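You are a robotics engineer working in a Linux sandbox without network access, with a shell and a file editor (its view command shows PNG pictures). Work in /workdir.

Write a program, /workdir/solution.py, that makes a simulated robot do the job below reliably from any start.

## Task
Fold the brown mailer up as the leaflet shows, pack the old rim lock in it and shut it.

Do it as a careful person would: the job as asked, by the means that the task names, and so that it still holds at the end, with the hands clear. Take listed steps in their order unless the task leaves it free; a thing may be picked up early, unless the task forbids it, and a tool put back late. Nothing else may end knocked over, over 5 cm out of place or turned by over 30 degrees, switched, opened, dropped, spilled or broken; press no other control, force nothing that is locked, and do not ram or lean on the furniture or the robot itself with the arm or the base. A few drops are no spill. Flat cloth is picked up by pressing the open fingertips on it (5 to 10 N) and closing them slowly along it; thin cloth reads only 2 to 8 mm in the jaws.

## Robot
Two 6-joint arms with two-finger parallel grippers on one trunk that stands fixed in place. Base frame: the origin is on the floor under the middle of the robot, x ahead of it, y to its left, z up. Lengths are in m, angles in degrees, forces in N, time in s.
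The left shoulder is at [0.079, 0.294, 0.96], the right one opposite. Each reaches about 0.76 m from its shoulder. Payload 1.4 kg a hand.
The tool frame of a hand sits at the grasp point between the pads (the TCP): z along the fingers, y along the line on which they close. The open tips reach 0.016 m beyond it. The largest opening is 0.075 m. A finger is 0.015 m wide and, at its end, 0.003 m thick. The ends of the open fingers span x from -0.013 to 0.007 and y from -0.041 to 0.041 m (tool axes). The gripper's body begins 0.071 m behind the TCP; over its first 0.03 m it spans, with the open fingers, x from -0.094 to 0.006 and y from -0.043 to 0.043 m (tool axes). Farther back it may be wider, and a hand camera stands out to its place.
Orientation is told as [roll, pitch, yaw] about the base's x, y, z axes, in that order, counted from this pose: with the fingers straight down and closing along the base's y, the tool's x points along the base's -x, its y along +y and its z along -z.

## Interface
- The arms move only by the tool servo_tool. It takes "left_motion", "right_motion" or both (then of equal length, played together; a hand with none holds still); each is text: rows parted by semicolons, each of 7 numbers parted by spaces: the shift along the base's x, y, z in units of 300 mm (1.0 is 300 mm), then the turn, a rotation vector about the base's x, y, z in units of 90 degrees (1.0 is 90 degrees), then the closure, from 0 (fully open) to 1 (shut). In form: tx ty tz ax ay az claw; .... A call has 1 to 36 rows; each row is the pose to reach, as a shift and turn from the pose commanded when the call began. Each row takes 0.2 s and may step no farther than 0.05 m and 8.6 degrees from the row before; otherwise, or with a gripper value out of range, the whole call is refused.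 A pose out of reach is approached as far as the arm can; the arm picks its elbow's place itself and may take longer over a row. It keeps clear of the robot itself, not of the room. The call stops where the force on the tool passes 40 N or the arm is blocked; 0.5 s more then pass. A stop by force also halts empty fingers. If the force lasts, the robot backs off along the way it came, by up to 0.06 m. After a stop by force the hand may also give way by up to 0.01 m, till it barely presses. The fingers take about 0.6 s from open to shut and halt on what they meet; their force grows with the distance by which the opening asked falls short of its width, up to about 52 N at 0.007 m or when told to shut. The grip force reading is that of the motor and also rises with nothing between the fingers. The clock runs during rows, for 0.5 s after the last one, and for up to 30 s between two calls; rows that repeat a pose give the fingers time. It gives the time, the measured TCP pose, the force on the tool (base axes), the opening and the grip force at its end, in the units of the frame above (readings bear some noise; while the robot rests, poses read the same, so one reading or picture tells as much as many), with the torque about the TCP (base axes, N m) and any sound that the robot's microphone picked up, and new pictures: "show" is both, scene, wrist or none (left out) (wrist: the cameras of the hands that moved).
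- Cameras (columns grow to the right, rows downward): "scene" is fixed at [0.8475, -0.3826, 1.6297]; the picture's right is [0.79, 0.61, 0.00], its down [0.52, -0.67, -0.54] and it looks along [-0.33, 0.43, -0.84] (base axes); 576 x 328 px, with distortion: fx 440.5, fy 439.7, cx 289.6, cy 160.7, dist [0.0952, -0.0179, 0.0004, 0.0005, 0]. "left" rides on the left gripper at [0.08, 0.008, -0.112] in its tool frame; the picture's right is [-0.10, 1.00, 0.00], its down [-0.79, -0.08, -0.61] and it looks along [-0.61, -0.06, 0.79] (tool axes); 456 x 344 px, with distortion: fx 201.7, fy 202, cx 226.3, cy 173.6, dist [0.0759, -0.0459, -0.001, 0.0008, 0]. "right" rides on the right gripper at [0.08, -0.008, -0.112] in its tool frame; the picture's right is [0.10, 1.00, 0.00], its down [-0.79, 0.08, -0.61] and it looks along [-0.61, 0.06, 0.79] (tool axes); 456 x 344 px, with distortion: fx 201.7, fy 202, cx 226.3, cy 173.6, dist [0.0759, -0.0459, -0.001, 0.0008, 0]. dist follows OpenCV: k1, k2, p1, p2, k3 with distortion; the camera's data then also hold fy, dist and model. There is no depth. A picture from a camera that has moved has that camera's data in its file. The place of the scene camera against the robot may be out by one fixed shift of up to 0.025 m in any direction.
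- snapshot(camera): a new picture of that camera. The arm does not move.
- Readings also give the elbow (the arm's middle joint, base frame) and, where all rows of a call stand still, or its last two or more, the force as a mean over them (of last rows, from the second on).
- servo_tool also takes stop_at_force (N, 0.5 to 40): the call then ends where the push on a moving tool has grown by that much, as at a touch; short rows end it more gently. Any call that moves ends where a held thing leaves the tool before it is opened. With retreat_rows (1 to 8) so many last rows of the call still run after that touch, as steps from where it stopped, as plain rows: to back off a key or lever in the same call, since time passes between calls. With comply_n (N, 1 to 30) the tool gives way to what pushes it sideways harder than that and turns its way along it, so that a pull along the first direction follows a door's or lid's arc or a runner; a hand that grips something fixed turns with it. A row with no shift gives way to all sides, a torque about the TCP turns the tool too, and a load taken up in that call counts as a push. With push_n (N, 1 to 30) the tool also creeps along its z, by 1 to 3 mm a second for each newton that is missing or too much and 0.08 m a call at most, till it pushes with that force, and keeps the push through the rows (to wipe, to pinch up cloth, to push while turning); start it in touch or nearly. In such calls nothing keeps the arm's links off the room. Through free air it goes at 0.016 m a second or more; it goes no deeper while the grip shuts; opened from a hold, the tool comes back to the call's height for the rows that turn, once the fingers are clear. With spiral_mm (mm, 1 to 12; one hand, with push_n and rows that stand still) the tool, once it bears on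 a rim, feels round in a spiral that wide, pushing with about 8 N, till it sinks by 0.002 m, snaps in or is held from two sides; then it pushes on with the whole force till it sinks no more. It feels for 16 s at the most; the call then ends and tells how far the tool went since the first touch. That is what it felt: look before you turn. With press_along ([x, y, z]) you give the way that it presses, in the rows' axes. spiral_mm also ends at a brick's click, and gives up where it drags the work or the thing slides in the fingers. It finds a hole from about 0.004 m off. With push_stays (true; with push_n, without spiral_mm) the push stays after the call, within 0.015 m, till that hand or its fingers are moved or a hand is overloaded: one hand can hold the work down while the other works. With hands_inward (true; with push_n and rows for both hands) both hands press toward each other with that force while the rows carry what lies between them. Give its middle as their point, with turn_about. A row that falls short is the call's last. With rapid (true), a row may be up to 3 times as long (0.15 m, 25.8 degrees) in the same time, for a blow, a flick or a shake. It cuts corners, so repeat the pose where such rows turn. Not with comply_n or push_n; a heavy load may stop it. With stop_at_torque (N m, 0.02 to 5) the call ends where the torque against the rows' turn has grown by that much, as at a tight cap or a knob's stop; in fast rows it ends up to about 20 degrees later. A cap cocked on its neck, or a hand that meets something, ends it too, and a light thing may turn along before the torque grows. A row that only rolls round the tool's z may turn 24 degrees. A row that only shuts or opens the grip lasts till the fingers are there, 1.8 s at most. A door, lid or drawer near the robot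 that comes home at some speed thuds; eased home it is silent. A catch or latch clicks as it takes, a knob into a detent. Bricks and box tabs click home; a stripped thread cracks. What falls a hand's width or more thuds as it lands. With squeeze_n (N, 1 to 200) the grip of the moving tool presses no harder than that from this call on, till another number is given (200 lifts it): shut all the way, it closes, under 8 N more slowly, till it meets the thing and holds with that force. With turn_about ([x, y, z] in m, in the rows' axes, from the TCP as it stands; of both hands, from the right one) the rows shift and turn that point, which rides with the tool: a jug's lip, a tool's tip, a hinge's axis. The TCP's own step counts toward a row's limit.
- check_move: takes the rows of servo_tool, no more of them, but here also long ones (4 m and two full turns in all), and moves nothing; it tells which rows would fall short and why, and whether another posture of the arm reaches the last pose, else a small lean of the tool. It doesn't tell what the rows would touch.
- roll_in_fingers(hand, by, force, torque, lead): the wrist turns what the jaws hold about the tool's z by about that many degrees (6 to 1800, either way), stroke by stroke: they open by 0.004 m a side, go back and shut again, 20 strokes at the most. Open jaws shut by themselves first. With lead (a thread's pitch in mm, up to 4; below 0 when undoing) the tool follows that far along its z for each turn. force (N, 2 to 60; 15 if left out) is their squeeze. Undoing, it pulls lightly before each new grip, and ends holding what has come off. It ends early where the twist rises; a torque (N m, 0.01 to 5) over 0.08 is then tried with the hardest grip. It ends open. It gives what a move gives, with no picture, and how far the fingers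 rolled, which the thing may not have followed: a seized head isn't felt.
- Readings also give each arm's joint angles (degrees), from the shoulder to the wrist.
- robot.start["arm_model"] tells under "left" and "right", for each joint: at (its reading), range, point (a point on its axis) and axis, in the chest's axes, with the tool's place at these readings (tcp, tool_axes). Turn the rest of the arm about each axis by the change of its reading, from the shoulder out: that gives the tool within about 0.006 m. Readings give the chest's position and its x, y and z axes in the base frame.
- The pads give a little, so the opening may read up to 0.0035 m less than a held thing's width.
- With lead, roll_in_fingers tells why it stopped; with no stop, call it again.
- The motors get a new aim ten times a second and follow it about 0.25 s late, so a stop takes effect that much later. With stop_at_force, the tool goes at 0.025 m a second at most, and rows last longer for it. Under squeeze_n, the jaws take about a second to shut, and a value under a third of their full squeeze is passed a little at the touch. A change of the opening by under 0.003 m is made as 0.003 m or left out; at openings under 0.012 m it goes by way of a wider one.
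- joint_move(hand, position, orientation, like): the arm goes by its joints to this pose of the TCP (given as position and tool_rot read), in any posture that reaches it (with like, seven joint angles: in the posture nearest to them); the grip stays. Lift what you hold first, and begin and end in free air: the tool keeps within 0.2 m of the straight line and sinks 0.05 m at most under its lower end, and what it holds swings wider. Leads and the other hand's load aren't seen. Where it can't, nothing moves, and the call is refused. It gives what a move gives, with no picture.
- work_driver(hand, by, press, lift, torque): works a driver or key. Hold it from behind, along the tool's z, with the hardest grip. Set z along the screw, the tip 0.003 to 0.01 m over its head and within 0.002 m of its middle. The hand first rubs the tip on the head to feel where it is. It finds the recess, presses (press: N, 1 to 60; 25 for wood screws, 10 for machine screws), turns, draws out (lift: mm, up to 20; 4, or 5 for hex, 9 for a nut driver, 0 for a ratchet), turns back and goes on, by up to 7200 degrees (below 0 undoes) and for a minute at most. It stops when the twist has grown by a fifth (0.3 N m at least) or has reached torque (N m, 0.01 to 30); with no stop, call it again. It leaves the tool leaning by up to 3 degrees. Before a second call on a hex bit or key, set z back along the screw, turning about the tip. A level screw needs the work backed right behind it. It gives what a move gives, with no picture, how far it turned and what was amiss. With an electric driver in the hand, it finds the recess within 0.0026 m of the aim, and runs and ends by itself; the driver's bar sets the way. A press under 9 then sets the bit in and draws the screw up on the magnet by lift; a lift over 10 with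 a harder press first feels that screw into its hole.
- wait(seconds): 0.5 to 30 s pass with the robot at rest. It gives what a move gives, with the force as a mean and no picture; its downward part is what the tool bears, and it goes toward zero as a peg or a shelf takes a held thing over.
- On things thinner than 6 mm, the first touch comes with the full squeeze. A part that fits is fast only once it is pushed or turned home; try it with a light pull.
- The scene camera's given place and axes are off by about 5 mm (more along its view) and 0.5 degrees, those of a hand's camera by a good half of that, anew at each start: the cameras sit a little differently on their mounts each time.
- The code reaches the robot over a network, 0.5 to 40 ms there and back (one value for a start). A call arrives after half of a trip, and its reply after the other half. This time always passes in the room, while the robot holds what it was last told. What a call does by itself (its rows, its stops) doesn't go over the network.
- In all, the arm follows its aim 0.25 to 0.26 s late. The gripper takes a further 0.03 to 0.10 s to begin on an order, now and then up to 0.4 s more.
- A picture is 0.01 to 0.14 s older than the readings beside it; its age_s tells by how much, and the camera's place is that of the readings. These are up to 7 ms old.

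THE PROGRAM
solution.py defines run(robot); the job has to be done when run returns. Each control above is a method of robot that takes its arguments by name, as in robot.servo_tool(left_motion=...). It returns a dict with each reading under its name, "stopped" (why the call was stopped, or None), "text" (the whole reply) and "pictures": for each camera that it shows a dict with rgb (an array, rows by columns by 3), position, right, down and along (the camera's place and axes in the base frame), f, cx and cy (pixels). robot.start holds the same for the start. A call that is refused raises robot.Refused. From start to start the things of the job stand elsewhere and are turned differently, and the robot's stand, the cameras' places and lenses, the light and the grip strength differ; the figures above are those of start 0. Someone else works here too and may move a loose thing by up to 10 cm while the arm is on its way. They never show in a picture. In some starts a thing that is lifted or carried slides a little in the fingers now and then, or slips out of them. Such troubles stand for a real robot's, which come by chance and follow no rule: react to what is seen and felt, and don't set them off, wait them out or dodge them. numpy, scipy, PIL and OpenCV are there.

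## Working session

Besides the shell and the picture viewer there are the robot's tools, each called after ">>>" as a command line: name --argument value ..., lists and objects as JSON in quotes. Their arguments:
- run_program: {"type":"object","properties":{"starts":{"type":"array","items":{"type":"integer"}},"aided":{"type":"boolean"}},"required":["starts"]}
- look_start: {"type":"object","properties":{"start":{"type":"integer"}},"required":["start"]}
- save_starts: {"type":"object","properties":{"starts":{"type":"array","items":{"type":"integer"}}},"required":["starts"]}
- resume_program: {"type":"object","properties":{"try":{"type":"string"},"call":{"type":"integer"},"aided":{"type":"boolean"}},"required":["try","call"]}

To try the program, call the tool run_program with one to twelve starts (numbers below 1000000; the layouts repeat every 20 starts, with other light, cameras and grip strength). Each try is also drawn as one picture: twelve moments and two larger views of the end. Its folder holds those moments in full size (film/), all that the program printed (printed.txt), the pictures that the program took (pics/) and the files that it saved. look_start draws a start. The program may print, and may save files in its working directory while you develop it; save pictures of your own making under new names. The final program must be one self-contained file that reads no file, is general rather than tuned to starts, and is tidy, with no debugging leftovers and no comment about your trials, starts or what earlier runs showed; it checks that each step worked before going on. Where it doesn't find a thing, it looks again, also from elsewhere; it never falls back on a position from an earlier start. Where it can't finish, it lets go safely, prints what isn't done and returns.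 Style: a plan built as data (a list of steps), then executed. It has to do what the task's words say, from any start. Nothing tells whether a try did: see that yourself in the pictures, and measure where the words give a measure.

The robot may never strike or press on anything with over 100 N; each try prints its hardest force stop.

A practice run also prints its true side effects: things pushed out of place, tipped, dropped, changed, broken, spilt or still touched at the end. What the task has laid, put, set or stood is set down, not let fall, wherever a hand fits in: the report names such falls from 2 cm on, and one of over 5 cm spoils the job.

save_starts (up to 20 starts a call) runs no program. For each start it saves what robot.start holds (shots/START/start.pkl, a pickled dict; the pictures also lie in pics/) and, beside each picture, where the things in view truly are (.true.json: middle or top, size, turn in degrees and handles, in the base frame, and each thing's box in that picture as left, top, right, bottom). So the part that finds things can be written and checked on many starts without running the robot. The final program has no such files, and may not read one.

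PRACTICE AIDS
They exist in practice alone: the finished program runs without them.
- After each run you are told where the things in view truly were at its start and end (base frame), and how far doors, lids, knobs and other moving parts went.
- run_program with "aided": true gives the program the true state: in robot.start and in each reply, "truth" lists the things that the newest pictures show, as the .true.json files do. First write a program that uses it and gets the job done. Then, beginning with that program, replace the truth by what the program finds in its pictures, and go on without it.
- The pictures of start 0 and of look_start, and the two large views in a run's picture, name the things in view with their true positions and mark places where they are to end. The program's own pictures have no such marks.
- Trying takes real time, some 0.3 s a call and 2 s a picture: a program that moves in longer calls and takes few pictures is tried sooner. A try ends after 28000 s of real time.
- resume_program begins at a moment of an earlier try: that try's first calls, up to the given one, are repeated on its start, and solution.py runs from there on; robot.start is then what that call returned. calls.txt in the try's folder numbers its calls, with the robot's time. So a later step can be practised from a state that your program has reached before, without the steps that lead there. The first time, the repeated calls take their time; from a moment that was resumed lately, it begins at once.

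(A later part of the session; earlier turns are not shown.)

```bash
cd /workdir && cat src/rig.py | tail -n 5 >/dev/null; cat src/card.py src/eye.py
```

```text
# ---------------------------------------------------------------- the things, in mm: u along the mailer, v toward its lid

CARD = 2.9
FRONT, BACK, END = -49.5, 49.5, 88.2
HALVES = {'left': -1, 'right': 1}


def both(*half):
    return list(half) + [(-u, v) for u, v in half[::-1]]


def blank():
    """Each panel's parent, a point on its crease, the crease's direction, and its outline when flat."""
    panels = {
        'base': (None, (0, BACK), (-1, 0), both((END, FRONT), (END, BACK))),
        'front': ('base', (0, FRONT), (-1, 0), both((85, FRONT), (85, -97), (10, -97), (7, -90), (2, -87))),
        'back': ('base', (0, BACK), (1, 0), both((85, BACK), (85, 97.6))),
        'lid': ('back', (0, 97.6), (1, 0), both((77, 97.6), (77, 193.1))),
        'tuck': ('lid', (0, 193.1), (1, 0), both((73, 193.1), (73, 216), (70, 226), (63, 233), (53, 236))),
    }
    ear = [(85, 52.5), (127, 52.5), (131, 56), (131, 80), (106, 95), (85, 96.5)]
    for half, s in HALVES.items():
        for name, parent, u, corners in (
                ('front ear', 'front', 85, [(u, -v) for u, v in ear]),
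                ('back ear', 'back', 85, ear),
                ('outer', 'base', END, [(END, -50.5), (136.4, -50.5), (136.4, 50.5), (END, 50.5)]),
                ('top', half + ' outer', 136.4, [(136.4, -47), (143, -47), (143, 47), (136.4, 47)]),
                ('inner', half + ' top', 143, [(143, -46.5), (190, -44.5), (190, -9), (193, -8), (193, 8), (190, 9),
                                               (190, 44.5), (143, 46.5)]),
                ('wing', 'lid', 77, [(77, 100), (86, 101.5), (96, 110), (106, 124), (116, 142), (116, 173), (77, 187)])):
            panels[f'{half} {name}'] = (parent, (s * u, 0), (0, -s), [(s * a, b) for a, b in corners])
    return panels


LOCK_SIZE, LEAFLET_SIZE = (0.105, 0.056, 0.02), (0.43, 0.2, 0.27, 65)
LOCK = {'bottom': (None, (0, 0), (1, 0), both((52, -28), (52, 28))),
        'side': ('bottom', (0, 28), (1, 0), both((52, 28), (52, 46))),
        'top': ('side', (0, 46), (1, 0), both((52, 46), (52, 102)))}
LEAFLET = {'face': (None, (0, -96), (1, 0), both((210, -96), (210, 201)))}


def rim(corners, step):
    """For points along an outline: the point, and 1 mm from it along the outline, outward and off the panel."""
    corners = np.column_stack([corners, np.zeros(len(corners))])
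    sense, points = np.sign(cv2.contourArea(corners[:, :2].astype(np.float32), oriented=True)), []
    for a, b in zip(corners, np.roll(corners, -1, 0)):
        count, along = round(math.dist(a, b) / step), unit(b - a)
        points += [a + (b - a) * (k + 0.5) / count + [(0, 0, 0), along, sense * np.cross(along, (0, 0, 1)), (0, 0, 1)]
                   for k in range(count)]
    return np.array(points)


def spread(corners, step):
    """Points over a panel and along its outline, about `step` apart."""
    corners = np.array(corners, np.float32)
    ranges = [np.arange(low + step / 2, high, step) for low, high in zip(corners.min(0), corners.max(0))]
    points = [p for p in itertools.product(*ranges) if cv2.pointPolygonTest(corners, p, False) > 0]
    for a, b in zip(corners, np.roll(corners, -1, 0)):
        points += list(np.linspace(a, b, 1 + int(math.dist(a, b) / step), endpoint=False))
    return np.column_stack([points, np.zeros(len(points))])


class Thing:
    """Flat panels joined by creases. Its state is x and y in mm, the yaw, and the angle of each crease."""

    def __init__(self, panels, **angles):
        self.panels, self.slot = panels, {name: k + 3 for k, name in enumerate(panels)}
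        self.state = np.array([0, 0, 0] + [angles.get(name, 0) for name in panels], float)
        self.rims, self.dots, self.faces = ([make(panel[3], step) for panel in panels.values()]
                                            for make, step in ((rim, 8), (spread, 30), (spread, 999)))

    def __getitem__(self, name):
        return self.state[self.slot[name]]

    def __setitem__(self, name, angle):
        self.state[self.slot[name]] = angle

    def bend(self, angles):
        for name, angle in angles.items():
            self[name] = angle

    @property
    def pose(self):
        return self.state[:3] / (1000, 1000, 1)

    @pose.setter
    def pose(self, pose):
        self.state[:3] = np.multiply(pose, (1000, 1000, 1))

    def parts(self, points, state):
        """Points given panel by panel on the flat, as they lie in the base frame in this state."""
        turns = turn([np.multiply((*panel[2], 0), angle) for panel, angle in zip(self.panels.values(), state[3:])])
        frames, parts = {None: (spin(2, state[2]), np.array([*state[:2], 1000 * TABLE + CARD / 2]))}, []
        for (name, (parent, point, _, _)), own, some in zip(self.panels.items(), turns, points):
            (m, shift), point = frames[parent], np.array([*point, 0.0])
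            m, shift = frames[name] = m @ own, shift + m @ (point - own @ point)
            parts.append((some @ m.T + shift) / 1000)
        return parts

    def shown(self):
        return self.parts(self.faces, self.state)

    def cloud(self):
        return np.concatenate(self.parts(self.dots, self.state))

    def own_cloud(self):
        return np.concatenate(self.parts(self.dots, np.r_[0, 0, 0, self.state[3:]]))

    def pairs(self, inset, every=1):
        """Points just inside and just outside of each edge, in the thing's own frame."""
        points = np.concatenate(self.parts(self.rims, np.r_[0, 0, 0, self.state[3:]]))[::every]
        return points[:, :1] + (points[:, 2:3] - points[:, :1]) * [[-inset], [inset]]


# ---------------------------------------------------------------- seeing

CAMERAS = ('left', 'right', 'scene')
ERRORS = {'hand': [0.6, 0.6, 0.6, 2, 2.5, 3, 3, 3, 3, 0.35, 0.35, 0.35], 'scene': [1] * 6 + [15] * 3 + [0.6] * 3}
PLAY = {'hand': [0.08, 0.12, 0.12, 0.4, 0.35, 0.35] + [0.4] * 3 + [0.05] * 3, 'scene': [1] * 6 + [0.3] * 3 + [0.02] * 3}


def lattice(*ranges, count=4):
    return np.array(list(itertools.product(*(np.linspace(low, high, count) for low, high in ranges)))) / 1000


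def solids(arm, tcp, axes, gap):
    """Clouds of points whose hulls cover an arm: its links first, then its hand."""
    joints = forward(arm, inverse(arm, tcp, axes)[0])[2]
    links = [(joints[k:k + 2, None] + lattice(*[(-42, 42)] * 3, count=2)).reshape(-1, 3) for k in range(4)]
    parts = [lattice((-94, 8), (-62, 62), (-101, -69)), lattice((-85, 0), (-40, 40), (-215, -101))]
    parts += [np.vstack([lattice((-7, 8), (gap / 2 - 1, gap / 2 + 4), (17, 17)),
                         lattice((-94, 8), (gap / 2 - 1, gap / 2 + 27), (-71, -71))]) * (1, s, 1) for s in (1, -1)]
    return links + [tcp + part @ axes.T for part in [lattice((0, 110), (-22, 22), (-145, -97))] + parts]


def sample(layer, pixels, outside=np.nan):
    flat = np.nan_to_num(pixels, nan=-9).astype(np.float32).reshape(-1, 2)
    rows = np.vstack([flat, np.zeros((-len(flat) % 1000, 2), np.float32)]).reshape(-1, 1000, 2)
    return cv2.remap(layer, rows, None, cv2.INTER_LINEAR, borderValue=outside).ravel()[:len(flat)].reshape(pixels.shape[:-1])


def axes_of(picture):
    return Rotation.from_matrix(np.column_stack([picture['right'], picture['down'], picture['along']])).as_matrix()


class View:
    """One picture, where its camera stood, and what its pixels look like."""

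    def __init__(self, camera, picture, mount, errors):
        self.camera, self.picture, self.mount = camera, picture, mount
        self.kind, self.play = 'hand' if mount else 'scene', np.zeros(12)
        if mount:
            tool = axes_of(picture) @ mount[1].T
            self.joints = inverse(camera, picture['position'] - tool @ mount[0], tool)[0]
        self.stand = self.corrected(errors)
        rgb = cv2.GaussianBlur(picture['rgb'].astype(np.float32), (0, 0), 0.7)
        red, blue, self.light = rgb[..., 0], rgb[..., 2], rgb.max(-1)
        brown = (red - blue) / (red + blue + 30)
        cast = np.median(np.append(brown[(self.light > 70) & (brown < 0.17)], 0.06))
        self.warm = red * (1 - cast) - blue * (1 + cast)
        self.brown = np.clip((self.warm / (red + blue + 30) - 0.05) / 0.12, 0, 1)
        self.hidden = np.zeros(red.shape, np.uint8)

    def corrected(self, errors):
        """The camera's place and axes, given the errors of the arm's six joints and of the camera's mount."""
        errors, place, axes = errors + self.play, np.array(self.picture['position']), axes_of(self.picture)
        if self.mount:
            tcp, tool = forward(self.camera, self.joints + errors[:6])[:2]
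            place, axes = tcp + tool @ self.mount[0], tool @ self.mount[1]
        return place + axes @ errors[6:9] / 1000, axes @ turn(errors[9:])

    def project(self, points, stand=None):
        place, axes = stand or self.stand
        lens, local = self.picture, (points - place) @ axes
        flat = local[..., :2] / np.where(local[..., 2:] > 0.015, local[..., 2:], np.nan)
        (x, y), (k1, k2, p1, p2, k3) = np.moveaxis(flat, -1, 0), lens['dist']
        r = np.minimum(x * x + y * y, 2.2)
        scale = 1 + r * (k1 + r * (k2 + r * k3)) + 2 * (p1 * y + p2 * x)
        return np.stack([lens['f'] * (x * scale + p2 * r) + lens['cx'], lens['fy'] * (y * scale + p1 * r) + lens['cy']], -1)

    def hulls(self, clouds):
        mask = np.zeros_like(self.hidden)
        for pixels in map(self.project, clouds):
            pixels = np.clip(pixels[np.isfinite(pixels[:, 0])], -9999, 9999)
            if len(pixels) > 2:
                cv2.fillConvexPoly(mask, cv2.convexHull(pixels.round().astype(np.int32)), 1)
        return mask

    def outline(self, faces):
        mask = np.zeros_like(self.hidden)
        for pixels in map(self.project, faces):
            if np.isfinite(pixels).all():
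                cv2.fillPoly(mask, [(16 * np.clip(pixels, -9999, 9999)).round().astype(np.int32)], 1, shift=4)
        return mask

    def layer(self, look, screens=()):
        """How much each pixel looks 'brown', 'grey', 'white' or like 'iron', from 0 to 1; not a number where hidden.

        The lock's iron is told from a shadow by the bright specks on it."""
        hidden = self.hidden | cv2.dilate(self.outline(screens), np.ones((7, 7), np.uint8))
        layer = {'brown': self.brown, 'grey': 1 - self.brown, 'white': (self.shade() + 0.3) / 0.8 * (1 - self.brown)}.get(look)
        if look == 'iron':
            solid = cv2.morphologyEx(self.shade(), cv2.MORPH_OPEN, cv2.getStructuringElement(cv2.MORPH_ELLIPSE, (11, 11)))
            specks = np.clip(self.shade() - solid - 0.3, 0, 0.4) * (solid < -0.4) * (hidden == 0)
            layer = -solid / 1.7 * np.minimum(200 * cv2.GaussianBlur(specks, (0, 0), 11), 1)
        return np.where(hidden, np.nan, np.clip(layer, 0, 1)).astype(np.float32)

    def shade(self):
        """The logarithm of each pixel's brightness against that of the table."""
        usual = np.median(np.append(self.light[(self.brown < 0.3) & (self.hidden == 0) & (self.light > 60)], 110))
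        return np.log((self.light + 5) / (usual + 5)).astype(np.float32)

    def evidence(self, edge, leaflet, target):
        """For each pixel, the area in square mm that speaks for card being there (above 0) or against it."""
        (place, axes), lens = self.stand, self.picture
        y, x = np.indices(self.hidden.shape)
        rays = np.dstack([(x - lens['cx']) / lens['f'], (y - lens['cy']) / lens['fy'], np.ones(x.shape)]) @ axes.T
        spots = place[:2] + rays[..., :2] * (TABLE - place[2]) / np.minimum(rays[..., 2:], -0.05)
        plain = (np.abs(spots @ edge[:2] - edge[2] - 0.3) < 0.29) & (self.outline(leaflet.shown()) == 0)
        weights = np.where(self.brown > 0.5, plain, -1.0 * (self.shade() > -0.7)) * (self.hidden == 0)
        return (weights * (1000 * math.dist(place, target) / lens['f']) ** 2).astype(np.float32)

    def silhouette(self, rims, faces):
        """The edge points that should show against the background: their indices, pixels and outward normals."""
        at, along, out, off = np.moveaxis(self.project(rims), 1, 0)
        normal = (along - at)[:, ::-1] * (1, -1)
        normal /= np.linalg.norm(normal, axis=1, keepdims=True) + 1e-9
        normal *= np.sign(((out - at) * normal).sum(1, keepdims=True))
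        at = at + normal * np.abs(((off - at) * normal).sum(1, keepdims=True)) * CARD / 2
        probes = at[:, None] + normal[:, None] * [[-3], [2], [4]]
        covered, hidden = (sample(mask.astype(np.float32), probes, 1) for mask in (self.outline(faces), self.hidden))
        shown = np.flatnonzero((covered[:, 1:].max(1) < 0.3) & (covered[:, 0] > 0.5) & (hidden.max(1) < 0.1))
        return shown, at[shown], normal[shown]

    def shift(self, at, normal, most=36):
        """The shift in pixels that lays these edge points best onto the card's outline."""
        steps, layer = np.arange(-most, most + 1, 3), self.layer('brown')
        shifts = np.stack(np.meshgrid(steps, steps), -1).reshape(-1, 1, 2)
        contrast = sample(layer, at + shifts - 4 * normal) - sample(layer, at + shifts + 4 * normal)
        return shifts[np.argmax(np.nansum(contrast, 1) - 0.02 * np.abs(shifts).sum((1, 2)))]

    def edges(self, at, normal, reach):
        """How far along each normal the card ends, in pixels; not a number where it is not seen to."""
        steps = np.arange(-reach - 2.5, reach + 2.6, 0.5)
        line = at[:, None] + normal[:, None] * steps[:, None]
        warm, brown, steps = sample(self.warm, line), sample(self.layer('brown'), line), steps[5:-5]
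        drop = np.nan_to_num(np.maximum(warm[:, 3:-7] - warm[:, 7:-3], 0) * (brown[:, :-10] - brown[:, 10:] > 0.55))
        peak = steps[np.argmax(drop * (1 - 0.5 * (steps / reach) ** 2), 1)]
        weight = drop ** 3 * (np.abs(steps - peak[:, None]) < 1.6)
        return np.where(weight.any(1), weight @ steps / (weight.sum(1) + 1e-9), np.nan)


def contrast(layers, pairs, poses, most=1.0):
    """For each pose, by how much the inner points of the pairs stand out from the outer ones, on average."""
    total, count = np.zeros(len(poses)), np.zeros(len(poses))
    for (view, layer), first in itertools.product(layers, range(0, len(poses), 2000)):
        some = slice(first, first + 2000)
        values = sample(layer, view.project(placed(pairs.reshape(-1, 3), poses[some])))
        steps = np.clip(values[:, ::2] - values[:, 1::2], -most, most) / most
        total[some] += np.nansum(steps, 1)
        count[some] += np.isfinite(steps).sum(1)
    return total / (count + len(pairs) / 2)


def search(views, look, thing, centre, spans, step, allowed=None, screens=()):
    """The pose within `spans` of `centre` where a thing's outline fits the pictures best, and how well."""
    layers, size = [(view, view.layer(look, screens)) for view in views], np.abs(thing.pairs(0)[..., :2]).max()
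    steps = np.array([step, step, np.degrees(1.3 * step / size)])
    while True:
        lines = [np.linspace(-span, span, 2 * math.ceil(span / one) + 1) for span, one in zip(spans, steps)]
        poses = centre + np.stack(np.meshgrid(*lines), -1).reshape(-1, 3)
        poses = poses[allowed(poses)] if allowed and allowed(poses).any() else poses
        scores = contrast(layers, thing.pairs(max(900 * steps[0], 4), 3 if len(poses) > 3000 else 1), poses,
                          0.3 if look == 'iron' else 1)
        centre, spans, steps = poses[scores.argmax()], 1.2 * steps, steps / 2.5
        if steps[0] < 0.0008:
            return centre, scores.max()


def cover(views, look, thing, screens=()):
    """For each picture that shows enough of a thing, how much its silhouette has its look."""
    values = [view.layer(look, screens)[view.outline(thing.shown()) > 0] for view in views]
    return [np.nanmean(some) for some in values if np.isfinite(some).sum() > max(60, len(some) / 3)]


def agreement(maps, thing):
    """The area of card in the thing's silhouettes, less the area there that is plainly not card."""
    faces = thing.shown()
    return sum(float(cv2.sumElems(weights * view.outline(faces))[0]) for view, weights in maps)


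def scan(maps, thing, name, angles):
    """Sets a crease to the angle that agrees best with the pictures, favouring the angle that it has."""
    usual, scores = thing[name], []
    for angle in (usual, *angles):
        thing[name] = angle
        scores.append(agreement(maps, thing) - 5 * abs(angle - usual))
    thing[name] = (usual, *angles)[np.argmax(scores)]


def table_edge(views, near):
    """The table's edge between the robot and a point on the table, as its inward normal and its offset."""
    layers, angle, gap = [(view, view.layer('grey')) for view in views], np.degrees(np.arctan2(near[1], near[0])), 0.13
    for turns, gaps, inset in ((80, 0.17, 0.012), (5, 0.016, 0.005), (1, 0.004, 0.003)):
        angles, gaps = (a.ravel() for a in np.meshgrid(angle + turns * np.linspace(-1, 1, 41), gap + gaps * np.linspace(-1, 1, 29)))
        pairs = np.array([[(s * inset, along, TABLE) for s in (1, -1)] for along in np.linspace(-0.3, 0.35, 60)])
        best = contrast(layers, pairs, np.column_stack([near[:2] - gaps[:, None] * np.transpose(cs(angles)), angles])).argmax()
        angle, gap = angles[best], gaps[best]
    return np.array([*cs(angle), near[:2] @ cs(angle) - gap])


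class Eyes:
    """Takes pictures and fits the mailer to them, along with the errors of the arms and of the cameras."""

    def __init__(self, arms):
        self.arms, self.errors, self.mounts = arms, np.zeros((3, 12)), {}
        self.sureness = np.diag(np.ravel([ERRORS['hand'], ERRORS['hand'], ERRORS['scene']]) ** -2.0)
        for arm in SIDE:
            (tcp, axes), picture = arms.reading(arm), arms.robot.start['pictures'][arm]
            self.mounts[arm] = axes.T @ (picture['position'] - tcp), axes.T @ axes_of(picture)

    def view(self, camera, picture=None):
        picture = picture or self.arms.robot.snapshot(camera=camera)['pictures'][camera]
        view = View(camera, picture, self.mounts.get(camera), self.errors[CAMERAS.index(camera)])
        clouds = [lattice((-60, 155), (-430, 430), (803, 857), count=6)]
        for arm in SIDE:
            if arm != camera:
                clouds += solids(arm, *self.arms.pose(arm), self.arms.width(arm))
            else:
                tool = view.stand[1] @ view.mount[1].T
                clouds += solids(arm, view.stand[0] - tool @ view.mount[0], tool, self.arms.width(arm))[5:]
        view.hidden = cv2.dilate(view.hulls(clouds), np.ones((9, 9), np.uint8))
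        return view

    def fit(self, views, thing, doubt, reaches=(12, 9, 6, 4, 3, 3), rough=(), learn=False):
        """Refines the thing's state, each part by about its `doubt`. Tells how much of the outline each view shows."""
        size, prior = len(thing.state), np.r_[thing.state, self.errors.ravel(), np.zeros(12 * len(views))]
        sureness = np.diag(np.r_[doubt, np.ones(36), np.ravel([PLAY[view.kind] for view in views])] ** -2.0)
        sureness[size:size + 36, size:size + 36] = self.sureness
        guess = prior + np.r_[np.zeros(size + 36), np.ravel([view.play for view in views])]
        for reach in reaches:
            rows = self.linearise(views, thing, guess, reach, rough if reach == reaches[0] else ())
            slopes, misses = (np.concatenate(parts) for parts in zip(*rows))
            slopes, misses, step = slopes[np.isfinite(misses)], misses[np.isfinite(misses)], np.zeros(len(guess))
            for scale in (reach, reach / 2, reach / 4, reach / 4):
                weighted = slopes.T / (1 + ((misses - slopes @ step) / scale) ** 2) / max(reach / 2.5, 1.5) ** 2
                total = weighted @ slopes + sureness
                step = np.linalg.solve(total, weighted @ misses + sureness @ (prior - guess))
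            guess = guess + step
        thing.state = guess[:size]
        if learn:
            self.errors = guess[size:size + 36].reshape(3, 12)
            self.sureness = np.linalg.inv(np.linalg.inv(total)[size:size + 36, size:size + 36])
            self.arms.offset.update(zip(SIDE, self.errors[:2, :6]))
        return np.array([((np.abs(misses - slopes @ step) < 1.5).sum(), len(misses)) for slopes, misses in rows])

    def linearise(self, views, thing, guess, reach, rough):
        """For each view: how its edge points move with each unknown, and how far they are from the card's edge."""
        size, rows = len(thing.state), []
        rims, faces = np.concatenate(thing.parts(thing.rims, guess[:size])), thing.parts(thing.faces, guess[:size])
        centres = [some[:, 0] for some in thing.rims]
        nudged = np.array([np.concatenate(thing.parts(centres, guess[:size] + nudge)) for nudge in 0.1 * np.eye(size)])
        for k, view in enumerate(views):
            shared, own = size + 12 * CAMERAS.index(view.camera), size + 36 + 12 * k
            errors, view.play = guess[shared:shared + 12], guess[own:own + 12]
            view.stand = view.corrected(errors)
            shown, at, normal = view.silhouette(rims, faces)
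            slopes, misses = np.zeros((len(shown), len(guess))), np.zeros(0)
            if len(shown):
                moved = [*view.project(nudged[:, shown])] + [view.project(rims[shown, 0], view.corrected(errors + nudge))
                                                            for nudge in 0.1 * np.eye(12)]
                moved = np.nan_to_num(((moved - view.project(rims[shown, 0])) * normal).sum(-1).T) / 0.1
                slopes[:, :size] = moved[:, :size]
                slopes[:, shared:shared + 12] = slopes[:, own:own + 12] = moved[:, size:]
                shift = view.shift(at, normal) if view in rough else np.zeros(2)
                misses = view.edges(at + shift, normal, reach) + (normal * shift).sum(1)
            rows.append((slopes, misses))
        return rows
```

```bash
cd /workdir && cat src/plan.py src/moves.py
```

```text
# ---------------------------------------------------------------- planning

AMPLE, ENOUGH = 25.0, 8.0
STEPS = (0.025, 0.025, 15.0)
NEIGHBOURS = [(1, 0, 0), (-1, 0, 0), (0, 1, 0), (0, -1, 0), (0, 0, 1), (0, 0, -1)]
LENS, SIGHT = np.array([0.08, 0, -0.112]), np.array([-0.34, 0, 0.94])
GAZES = np.array([hand(camera, lean, toward) for camera in range(0, 360, 30) for lean in (0, 15, 30, 45)
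                  for toward in range(0, 360 if lean else 1, 30)])


def footprint(*half):
    """Points on the table within an outline, of which one half is given in mm."""
    return spread(both(*half), 50) / 1000 + (0, 0, TABLE)


BASE = footprint((88, -49), (88, 49))
WHOLE = footprint((110, -97), (193, -45), (193, 45), (131, 80), (116, 173), (73, 236))
WALLED = footprint((131, -65), (193, -45), (193, 45), (131, 80))
TRAY = footprint((92, -55), (105, 90))


class Option:
    """One way for a hand to do its part: waypoints in the frame of a thing, and how much less it is liked.

    A hand that holds the mailer `keeps` some creases at these angles."""

    def __init__(self, ways, cost=0.0, **keeps):
        self.ways, self.cost, self.keeps = ways, cost, keeps
        picks = np.unique(np.linspace(0, len(ways) - 1, 9).round().astype(int))
        self.keys, self.below = [ways[k] for k in picks], [way for way in ways if way.at[2] < 0]

    def mirror(self, x=1, y=1):
        return Option([way.mirror(x, y) for way in self.ways], self.cost)


class Grasp:
    """The options of each hand that takes part in sliding the mailer, and whether they can turn it."""

    def __init__(self, hands, cost, turns=True):
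        self.hands, self.cost, self.turns = {arm: tuple(options) for arm, options in hands.items()}, cost, turns


def smoothed(route):
    """The poses of a route with its corners rounded."""
    route = np.array(route)
    route[:, 2] = np.unwrap(route[:, 2], period=360)
    for _ in range(3):
        route[1:-1] = (route[:-2] + 2 * route[1:-1] + route[2:]) / 4
    return route


def off_line(points, a, b):
    """How far points lie from the line of sight from a to b."""
    along = np.clip(((points - a) * (b - a)).sum(-1, keepdims=True) / ((b - a) ** 2).sum(-1, keepdims=True), 0, 1)
    return np.linalg.norm(points - a - along * (b - a), axis=-1)


class Planner:
    """Finds where the mailer must lie, and which hand does what, for a step to be within reach."""

    def __init__(self, edge, blocks):
        self.edge, self.blocks = edge, blocks

    def inside(self, points):
        """How far points lie from the table's edge, in mm."""
        return 1000 * (points[..., :2] @ self.edge[:2] - self.edge[2])

    def toll(self, poses, shape):
        """How much it is disliked that the mailer lies near other things, under the robot or over the table's edge."""
        points, over = placed(shape, poses), -self.inside(placed(BASE, poses)).min(-1)
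        gaps = [1000 * block.distance(points).min(-1) for block in self.blocks] + [1000 * points[..., 0].min(-1) - 100]
        toll = np.maximum(15 - np.array(gaps), 0).sum(0) / 2 + np.maximum(over + 5, 0) / 10
        return toll + np.maximum(over - 40, 0) + np.maximum(45 - self.inside(points.mean(1)), 0)

    def grid(self, pose):
        """Poses all over the reachable table, with `pose` among them, and its index."""
        lines = [at + step * np.arange(math.ceil((low - at) / step), math.ceil((high - at) / step))
                 for at, step, low, high in zip(pose, STEPS, np.minimum(pose, (0.22, -0.25, pose[2] - 180)),
                                                np.maximum(pose + 1e-6, (0.6, 0.46, pose[2] + 179)))]
        index = tuple(np.abs(line - at).argmin() for line, at in zip(lines, pose))
        return np.stack(np.meshgrid(*lines, indexing='ij'), -1), index

    def trips(self, pose, shape, grasps, most=180):
        """The poses that the mailer can be slid to, what that costs, and a function that gives a trip's first leg."""
        grid, start = self.grid(pose)
        poses = grid.reshape(-1, 3)
        tolls = self.toll(poses, shape)
        near = np.flatnonzero((tolls < 10 + tolls.reshape(grid.shape[:3])[start]) & (np.abs(poses[:, 2] - pose[2]) <= most))
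        best = functools.cache(lambda arm, options: self.holds(arm, options, poses[near]).max(0))
        margins = np.array([np.min([best(*pair) for pair in grasp.hands.items()], 0) for grasp in grasps])
        toll = np.full((len(grasps), len(poses)), np.inf, np.float32)
        toll[:, near] = np.where(margins > 0, 0.5 + np.maximum(15 - margins, 0) / 5 + tolls[near] / 2, np.inf)
        toll = toll.reshape(-1, *grid.shape[:3])
        change, turning = np.array([(6 + grasp.cost, 0 if grasp.turns else np.inf) for grasp in grasps],
                                   np.float32).T[..., None, None, None]
        change = np.where(np.isfinite(toll), change, np.inf)
        cost, loose = np.full_like(toll, np.inf), np.full(grid.shape[:3], np.inf, np.float32)
        loose[start] = 0
        for _ in range(80):
            wide = np.pad(cost, ((0, 0), (1, 1), (1, 1), (0, 0)), constant_values=np.inf)
            before = np.minimum.reduce([wide[:, 2:, 1:-1], wide[:, :-2, 1:-1], wide[:, 1:-1, 2:], wide[:, 1:-1, :-2],
                                        np.roll(cost, 1, 3) + turning, np.roll(cost, -1, 3) + turning, loose + change])
            if np.array_equal(cost, before + toll):
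                break
            cost = before + toll
            loose = np.minimum(loose, cost.min(0))

        def first_leg(index, goal):
            at = np.unravel_index(index, loose.shape)
            while True:
                k, route = cost[(slice(None), *at)].argmin(), [goal]
                while True:
                    steps = [(at[0] + i, at[1] + j, (at[2] + n) % loose.shape[2]) for i, j, n in NEIGHBOURS
                             if 0 <= at[0] + i < loose.shape[0] and 0 <= at[1] + j < loose.shape[1]
                             and (grasps[k].turns or not n)]
                    step = min(steps, key=lambda entry: cost[k][entry])
                    if loose[at] + change[k][at] <= cost[k][step]:
                        break
                    at = step
                    route.insert(0, grid[at])
                if at == start:
                    return self.along(grasps[k], smoothed([pose, *(route[1:] or route)]))
                goal = grid[at]

        return poses, cost.min(0).ravel(), first_leg

    def along(self, grasp, route):
        """The options of a grasp that take the mailer farthest along a route, and that part of the route."""
        route[:, 2] = route[:, 2] if grasp.turns else route[0, 2]
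        holds = [[(option, margins) for option, margins in zip(options, self.holds(arm, options, route))]
                 for arm, options in grasp.hands.items()]
        ranked = []
        for options, margins in (zip(*choice) for choice in itertools.product(*holds)):
            least = np.min(margins, 0)
            if len(options) > 1 and least[0] > -5:
                ends = (stack(option.ways[::3], route) for option in options)
                least = np.minimum(least, arms_apart(*ends).min(-1))
            least = np.minimum.accumulate(np.minimum(least, AMPLE))
            ranked.append((10 * (least > 0).sum() + least.mean() - sum(option.cost for option in options), options, least))
        _, options, least = max(ranked, key=lambda entry: entry[0])
        return dict(zip(grasp.hands, options)), route[1:max((least > -3).sum(), 2)]

    def margins(self, arm, options, poses):
        near = np.hypot(poses[:, 0] - 0.06, poses[:, 1] - 0.3 * SIDE[arm]) < 0.8
        margins = np.full((len(options), len(poses)), -99.0)
        if near.any():
            margins[:, near] = [np.minimum(room(arm, option.keys + option.below, poses[near], self.blocks),
                                           self.off_edge(option.below, poses[near])) for option in options]
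        return margins

    def off_edge(self, ways, poses):
        """Room in mm between the table's edge and fingers that reach below the table top."""
        if not ways:
            return np.inf
        at = placed(balls(HULL[:2], *stack(ways)).reshape(-1, 3), poses)
        out = -self.inside(at)
        return (np.hypot(np.maximum(out, 0), 1000 * np.maximum(at[..., 2] - TABLE, 0)) - np.tile((15, 20), len(ways))).min(-1)

    def holds(self, arm, options, poses):
        """Like `margins`, but fingers that press down must also be over the table."""
        ends = [option.ways[-1] for option in options]
        over = self.inside(placed([way.point for way in ends], poses)).T
        return np.minimum(self.margins(arm, options, poses), over - [[way.gap / 2 if way.push[2] else -99] for way in ends])

    def rank(self, work, hold, poses):
        """For each pose the best (score, margin, working arm, its option, the other arm's option if it holds)."""
        best = np.full((len(poses), 5), -999.0)
        clear = np.array([[apart(stack(a.keys), stack(b.ways[-1:])).min() + 5 for b in hold] or [AMPLE] for a in work])
        cost = np.add.outer([a.cost for a in work], [b.cost for b in hold] or [0])
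        for side, arm in enumerate(SIDE):
            one = self.margins(arm, work, poses)
            two = self.holds(OTHER[arm], hold, poses) if hold else [AMPLE]
            for i, j in itertools.product(range(len(work)), range(len(two))):
                least = np.minimum(np.minimum(one[i], two[j]), min(clear[i, j], AMPLE))
                some = np.flatnonzero((least - cost[i, j] > best[:, 0]) & (least > -5))
                least = least[some]
                if hold and len(some):
                    ends = stack(work[i].keys[::2], poses[some]), stack(hold[j].ways[-1:], poses[some])
                    least = np.minimum(least, arms_apart(*ends[::SIDE[arm]]).min(-1) + 5)
                rows = np.column_stack([least - cost[i, j], least, np.tile([side, i, j], (len(some), 1))])
                better = rows[:, 0] > best[some, 0]
                best[some[better]] = rows[better]
        return best

    def rank_transfer(self, takes, source, puts, poses, card):
        """Like `rank`, for one hand that takes a thing at `source` and puts it down, held alike, in the mailer."""
        best = np.full((len(poses), 5), -999.0)
        for (side, arm), (j, take) in itertools.product(enumerate(SIDE), enumerate(takes)):
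            reach = min(room(arm, take.ways, source, self.blocks)[0], AMPLE)
            if reach > -5:
                at = balls(HULL, *stack([way.on(source) for way in take.ways[::2]])).reshape(-1, 3)
                gaps = np.array([np.linalg.norm(card - centre, axis=-1).min(-1) for centre in at]).T
                clear = np.minimum(1000 * (gaps - np.tile(np.maximum(HULL[:, 3], 0.055), 2)).min(-1), reach)
                for i in (j, j ^ 1):
                    least = np.minimum(room(arm, puts[i].ways, poses, self.blocks), clear)
                    rows = np.column_stack([least - take.cost, least, np.tile([side, i, j], (len(poses), 1))])
                    best = np.where(rows[:, :1] > best[:, :1], rows, best)
        return best

    def clearance(self, arm, q, other, card):
        """Room in mm round an arm with joint angles q, given the other hand's pose and points on the mailer."""
        tcp, axes = forward(arm, q)[:2]
        at = limbs(arm, tcp, axes)
        gaps = [block.distance(at) for block in self.blocks]
        gaps += [np.where(self.inside(at) > -60, at[..., 2] - TABLE, 1), card.query(at, distance_upper_bound=0.2)[0]]
        return np.minimum.reduce([1000 * (np.min(gaps, 0) - RADII).min(-1), margin(arm, tcp, axes) + 25,
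                                  arms_apart(*((tcp, axes), other)[::SIDE[arm]])])

    def route(self, arm, a, b, other, card):
        """Joint angles along a free way from a to b, and the least room on it."""
        card, random, t = cKDTree(card), np.random.default_rng(0), np.linspace(0, 1, 25)[:, None]
        shapes = np.stack([3 * t * (1 - t) ** 2, 3 * t * t * (1 - t)])
        allowance = np.maximum(35 - self.clearance(arm, np.array([a, b]), other, card), 0) * np.hstack([1 - t, t]) ** 6
        bends, best = np.zeros((1, 2, 1, 6)), (-np.inf,)
        for scatter in (30, 30, 20, 12, 6, 0):
            paths = a + (b - a) * t + (bends * shapes).sum(1)
            least = np.minimum(self.clearance(arm, paths, other, card) + allowance.sum(1), 30).min(-1)
            score = least - np.abs(np.diff(paths, axis=1)).sum((1, 2)) / 40
            k = score.argmax()
            best = max(best, (score[k], least[k], paths[k], bends[k]), key=lambda entry: entry[0])
            if best[1] >= 30 and not best[3].any():
                break
            bends = best[3] + random.normal(0, scatter, (120, 2, 1, 6))
        return best[2], best[1]

    def perches(self, arm, target, others, card, scene):
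        """Joint angles with which the hand's camera sees a point, and how well each keeps out of the way."""
        axes, far = np.repeat(GAZES, 3, 0), np.tile([[0.31], [0.38], [0.45]], (len(GAZES), 1))
        tcp = target - far * (axes @ SIGHT) - axes @ LENS
        some = (margin(arm, tcp, axes) > 12) & ((axes @ SIGHT)[:, 2] < -0.55)
        tcp, axes, card = tcp[some], axes[some], cKDTree(card)
        q = inverse(arm, tcp, axes)[0]
        least = np.min([self.clearance(arm, q, other, card) for other in zip(*others)], 0)
        sight = off_line(limbs(OTHER[arm], others[0][0], others[1][0]), (tcp + axes @ LENS)[:, None], target).min(-1)
        shade = off_line(limbs(arm, tcp, axes), scene, target).min(-1)
        return q, 3 * np.minimum(least - 35, 0) + 200 * (np.minimum(sight, 0.15) + np.minimum(shade, 0.17))


# ---------------------------------------------------------------- the hands' moves, in the mailer's frame

FLIPS = (1, -1)
SET = 6.0


def lifted(way, by=70):
    return way.slack().by(0, 0, by)


def lift_edge(u, hinge, radius, angles, axes, moment=190, depth=10):
    """The flat of the fingers carries the free edge of a panel up, as it turns about a crease along u."""
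    ways = []
    for angle in angles:
        c, s = cs(angle)
        force = moment / radius
        ways.append(Way((u, hinge - radius * c + depth, radius * s - 5 - 1.3 * depth), axes, (0, force * s, force * c)))
    return ways


def push_round(u, hinge, stages, axes, moment=190, height=1.5):
    """The fingertips push a panel round a crease along u, at each angle and radius of the stages."""
    ways = []
    for angle, radius in stages:
        c, s = cs(angle)
        force = moment / radius
        ways.append(Way((u, hinge - radius * c - 4 * s, height + radius * s - 4 * c), axes, (0, force * s, force * c)))
    return ways


def eased(ways):
    """Back along these waypoints, just clear of the card as it springs after the fingers."""
    return [way.slack().by(*unit(way.push) * -8) for way in ways[::-1]]


def pin(way, force, cost, **keeps):
    return Option([lifted(way, 90), lifted(way, 12), way, way.but(push=(0, 0, -force))], cost, **keeps)


def press(places, v, force, toward, leans, sways=(10, 30, -15)):
    """Ways to pin the card to the table with the fingertips, their flat lying along the creases."""
    return [pin(Way((u, v, 3), blade(toward, lean, flip, sway)), force, abs(sway - 10) / 20 + k, base=0)
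            for u in places for k, lean in enumerate(leans) for flip in FLIPS for sway in sways]


def fingertip(u, v):
    """Ways to press on a flat thing with the shut fingers, so that it follows the hand over the table."""
    return [pin(Way((u, v, 3), hand(camera, sway, camera + 180)), 7, abs(sway - 15) / 10)
            for camera in range(0, 360, 45) for sway in (10, 30, 45, -15)]


def slides():
    """One hand only shifts the flat blank; it takes two, far apart, to turn it."""
    left, right, lid, middle = fingertip(-112, 20), fingertip(112, 20), fingertip(0, 170), fingertip(0, -10)
    pairs = (left, right), (lid, right), (left, lid), (lid, middle), (middle, lid)
    return ([Grasp({arm: options}, 2, False) for arm in SIDE for options in (middle, lid)]
            + [Grasp(dict(zip(SIDE, pair)), 2 + k / 2) for k, pair in enumerate(pairs)])


def pinch(places, force=0):
    """Ways to take the front wall between the fingers and to hold it upright, pressing down with a force."""
    options = []
    for u, flip, (sway, z) in itertools.product(places, FLIPS, ((10, 15), (30, 15), (-10, 15), (-20, 28), (42, 28))):
        breadth = (48 - z) * np.tan(np.radians([-max(sway, 0), 45 - sway])) + (-7, 5)
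        if np.abs(u + flip * breadth).max() < 74:
            way = Way((u, FRONT, z), blade(90, 0, flip, sway))
            wide, cost = way.by(0, -5, 0).but(gap=68), abs(sway - 15) / 10 + (z - 15) / 3
            options.append(Option([wide.by(0, 0, 90 - z), wide, way, way.but(push=(0, 0, -force))], cost, front=90))
    return options


def front_grips(side, force=6):
    """Pinches that leave one side of the mailer free."""
    return pinch((-25 * side, -44 * side, -58 * side), force)


def tipped(way, side, angle=13):
    return way.slack().about((-END * side, 0, 0), (0, -angle * side, 0))


def tipping_grips(side):
    options = front_grips(side, 10)
    for option in options:
        option.keys.append(tipped(option.ways[-1], side))
    return options


def from_below(places):
    """The ways in under the front wall, where it overhangs the table's edge."""
    for u, lean, flip, sway in itertools.product(places, (45, 32), FLIPS, (10, 25, -10, -25, 40)):
        axes, cost = blade(90, lean, flip, sway), abs(sway - 10) / 20 + (45 - lean) / 2
        above = Way((u, -111, 50), blade(90, 20, flip, sway))
        yield u, [above, above.by(0, 0, -68), Way((u, -90, -20), axes)], axes, cost


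def break_back_crease(places):
    options = []
    for u, ways, axes, cost in from_below(places):
        up = lift_edge(u, BACK, 146.5, (10, 20, 31, 42), axes)
        options.append(Option(ways + up + eased(up[:3]) + [ways[0].by(0, 0, -35), ways[0]], cost))
    return options


def raise_front_wall(places):
    options = []
    for u, ways, axes, cost in from_below(places):
        over = push_round(u, FRONT, ((60, 35), (80, 35), (100, 35), (115, 35)), axes)
        ways += lift_edge(u, FRONT, 47.5, (10, 25, 40), axes) + over[:-1] + [over[-1].but(stay=2)] + eased(over[:-1])
        options.append(Option(ways + [Way((u, -95, 35), axes), Way((u, -100, 70), axes)], cost))
    return options


def back_wall(places):
    options = []
    for u, lean, flip, sway in itertools.product(places, (45, 30), FLIPS, (10, 30, -15)):
        axes = blade(90, lean, flip, sway)
        over = push_round(u, FRONT, ((80, 165), (95, 130), (108, 80), (120, 45), (135, 40), (155, 40)), axes)
        ways = [Way((u, -265, 110), axes), Way((u, -260, 15), axes)] + lift_edge(u, FRONT, 185, (14, 30, 47, 62), axes)
        ways += over[:-1] + [over[-1].but(push=(0, 7, -20), stay=2 * SET)] + eased(over[3:5])
        ways += [Way((u, -70, 60), axes), Way((u, -115, 110), axes), Way((u, -135, 210), axes)]
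        options.append(Option(ways, (45 - lean) / 10 + abs(sway - 10) / 20).mirror(y=-1))
    return options


def ear(side, end):
    """The shut fingers sweep an ear round its upright crease, far past square, so that it stays in."""
    shapes = [(180, 45, 1, 15), (160, 45, 1, 0), (200, 45, 1, 30), (180, 45, -1, 30), (135, 45, 1, -15)]
    if end == FRONT:
        shapes += [(180, 30, 1, 15), (160, 30, 1, 0), (135, 30, 1, -15), (200, 30, 1, 22)]
        start, angles = (112, -90, 16), (-45, 0, 35, 65, 95, 115, 132)
    else:
        shapes += [(200, 45, -1, 15)]
        start, angles = (100, -108, 16), (-72, -40, 0, 35, 65, 95, 115, 132)
    options = []
    for k, shape in enumerate(shapes):
        axes = blade(*shape)
        ways = [Way(start, axes).by(50, 0, 60), Way(start, axes)]
        for angle in angles:
            c, s = cs(angle)
            ways.append(Way((85 + 32 * c, FRONT + 32 * s, 16), axes, np.array([-s, c, 0]) * 1.5 * (angle > -10)))
        ways += [ways.pop().but(stay=SET), ways[-1].slack().by(25, -5, 45), ways[-1].slack().by(80, 0, 85)]
        options.append(Option(ways, k / 4).mirror(side, 1 if end == FRONT else -1))
    return options


def side_wall(side):
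    """The fingers raise a side flap, roll its inner wall over, and squeeze the two walls together."""
    options = []
    for lean, sway in itertools.product((45, 30), (30, 20, 40)):
        def axes(now):
            return blade(90, now, 1, sway)
        ways = [Way((-15, -235, 80), axes(lean)), Way((-15, -215, 7), axes(lean)), Way((-15, -163, 7), axes(lean))]
        ways += lift_edge(0, -END, 102, (35, 50, 65), axes(lean), 110, 18)
        ways += push_round(0, -END, ((80, 86), (92, 86)), axes(30), 110)
        for way, gap in zip(push_round(0, -END, ((120, 38), (150, 38), (180, 38)), axes(20), 110, 49.7), (0, 30, 52)):
            ways.append(way.but(gap=gap, finger=1))
        last = ways[-1]
        ways += [last.but(at=(0, -54, 36), axes=axes(10), push=(0, -2, -3)),
                 last.but(at=(0, -60, 20), axes=axes(0), push=(0, -2.5, -2))]
        ways.append(Way((0, -85, 24), axes(0)))
        options.append(Option([way.on((0, 0, 90)) for way in ways], (45 - lean) / 10 + abs(sway - 30) / 10).mirror(side))
    return options


def lock_grasp(flip, sway, floor=0.0, gap=OPEN):
    """Down onto the lock from above, the fingers closing across its width."""
    way = Way((0, 0, floor + 4), blade(90, 0, flip, sway), gap=gap)
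    return Option([way.by(0, 0, 75), way.by(0, 0, 30), way], abs(sway - 15) / 10)


def lid_pinch(places, force=6):
    """Ways to take the lid between the fingers from above and to hold it upright."""
    options = []
    for u, flip, sway in itertools.product(places, FLIPS, (10, 30, -10)):
        way = Way((u, BACK, 126), blade(90, 0, flip, sway))
        wide = way.by(0, 22, 0).but(gap=OPEN)
        options.append(Option([wide.by(0, 0, 85), wide, way, way.but(push=(0, 0, -force))], abs(sway - 15) / 10, lid=0))
    return options


def wing(side):
    return [Option([way.by(-8 * side, 0, 90).but(push=2 * way.push) for way in option.ways], option.cost)
            for option in ear(side, BACK)]


def on_lid(lid, tuck, along, out):
    """The point `along` the tuck flap from its crease (below 0: along the lid) and `out` from its middle plane."""
    (c, s), (fc, fs) = cs(lid), cs(lid + tuck * (along > 0))
    return np.array([0, BACK - 95.5 * s - along * fs + out * fc, 49.5 + 95.5 * c + along * fc + out * fs])


def kink_tuck():
    """The fingers take the tuck flap and turn it forward, leaning the lid back."""
    options = []
    for flip, sway in itertools.product(FLIPS, (10, 25, -10, 40)):
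        def at(lid, tuck, force=0):
            return Way(on_lid(lid, tuck, 10, 0), blade(90, lid + tuck, flip, sway), (0, 0, -force))
        wide, last = at(0, 0).but(gap=OPEN), at(-10, 66).but(gap=30)
        options.append(Option([wide.by(0, 0, 55), wide, at(0, 0), at(-10, 8, 3), at(-25, 45, 5), at(-38, 85, 4.5),
                               at(-46, 116, 4.5).but(stay=3), at(-25, 90, 3), at(-8, 66), last, last.by(*last.axes[:, 2] * -50)],
                              abs(sway - 15) / 10))
    return options


def shut_lid():
    """One finger folds the tuck flap, the jaws hold it folded against the lid and lead it in behind the front wall."""
    options = []
    for flip, sway in itertools.product(FLIPS, (10, 25, -10, 40)):
        def at(lid, tuck, lean, inward=0.0, onward=0.0, gap=33):
            point = on_lid(lid, tuck, 30, 1.5)
            push = inward * unit([0, BACK, 49.5] - point) + onward * unit(on_lid(lid + 1, tuck, 30, 1.5) - point)
            return Way(point, blade(90, lean, flip, sway), push, gap, -flip)

        def upper(lid, lean, gap, force):
            c, s = cs(lid)
            return Way(on_lid(lid, 0, -28, 1.5), blade(90, lean, flip, sway), (0, -force * c, -force * s), gap, flip)
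        first, last = at(-9, 61, 5, gap=50), upper(90, 0, 55, 0)
        ways = [first.by(0, 0, 35), first.by(0, 5, 8), at(8, 68, 0, 0, 0.7, 42), at(22, 84, 0, 2, 1.8), at(22, 102, -3, 4, 1.8),
                at(24, 117, -6, 3.8, 1.5), at(32, 117, 2, 2.5, 2.8), at(40, 117, 10, 1.5, 3.8), at(50, 117, 20, 0.9, 4),
                at(60, 117, 30, 0.5, 3.9), at(70, 117, 40, 0.3, 3.1),
                upper(72, 5, 46, 3), upper(82, 0, 55, 4), upper(90, 0, 55, 6), last.by(0, 0, 25), last.by(0, 0, 80)]
        options.append(Option(ways, abs(sway - 15) / 10))
    return options
```

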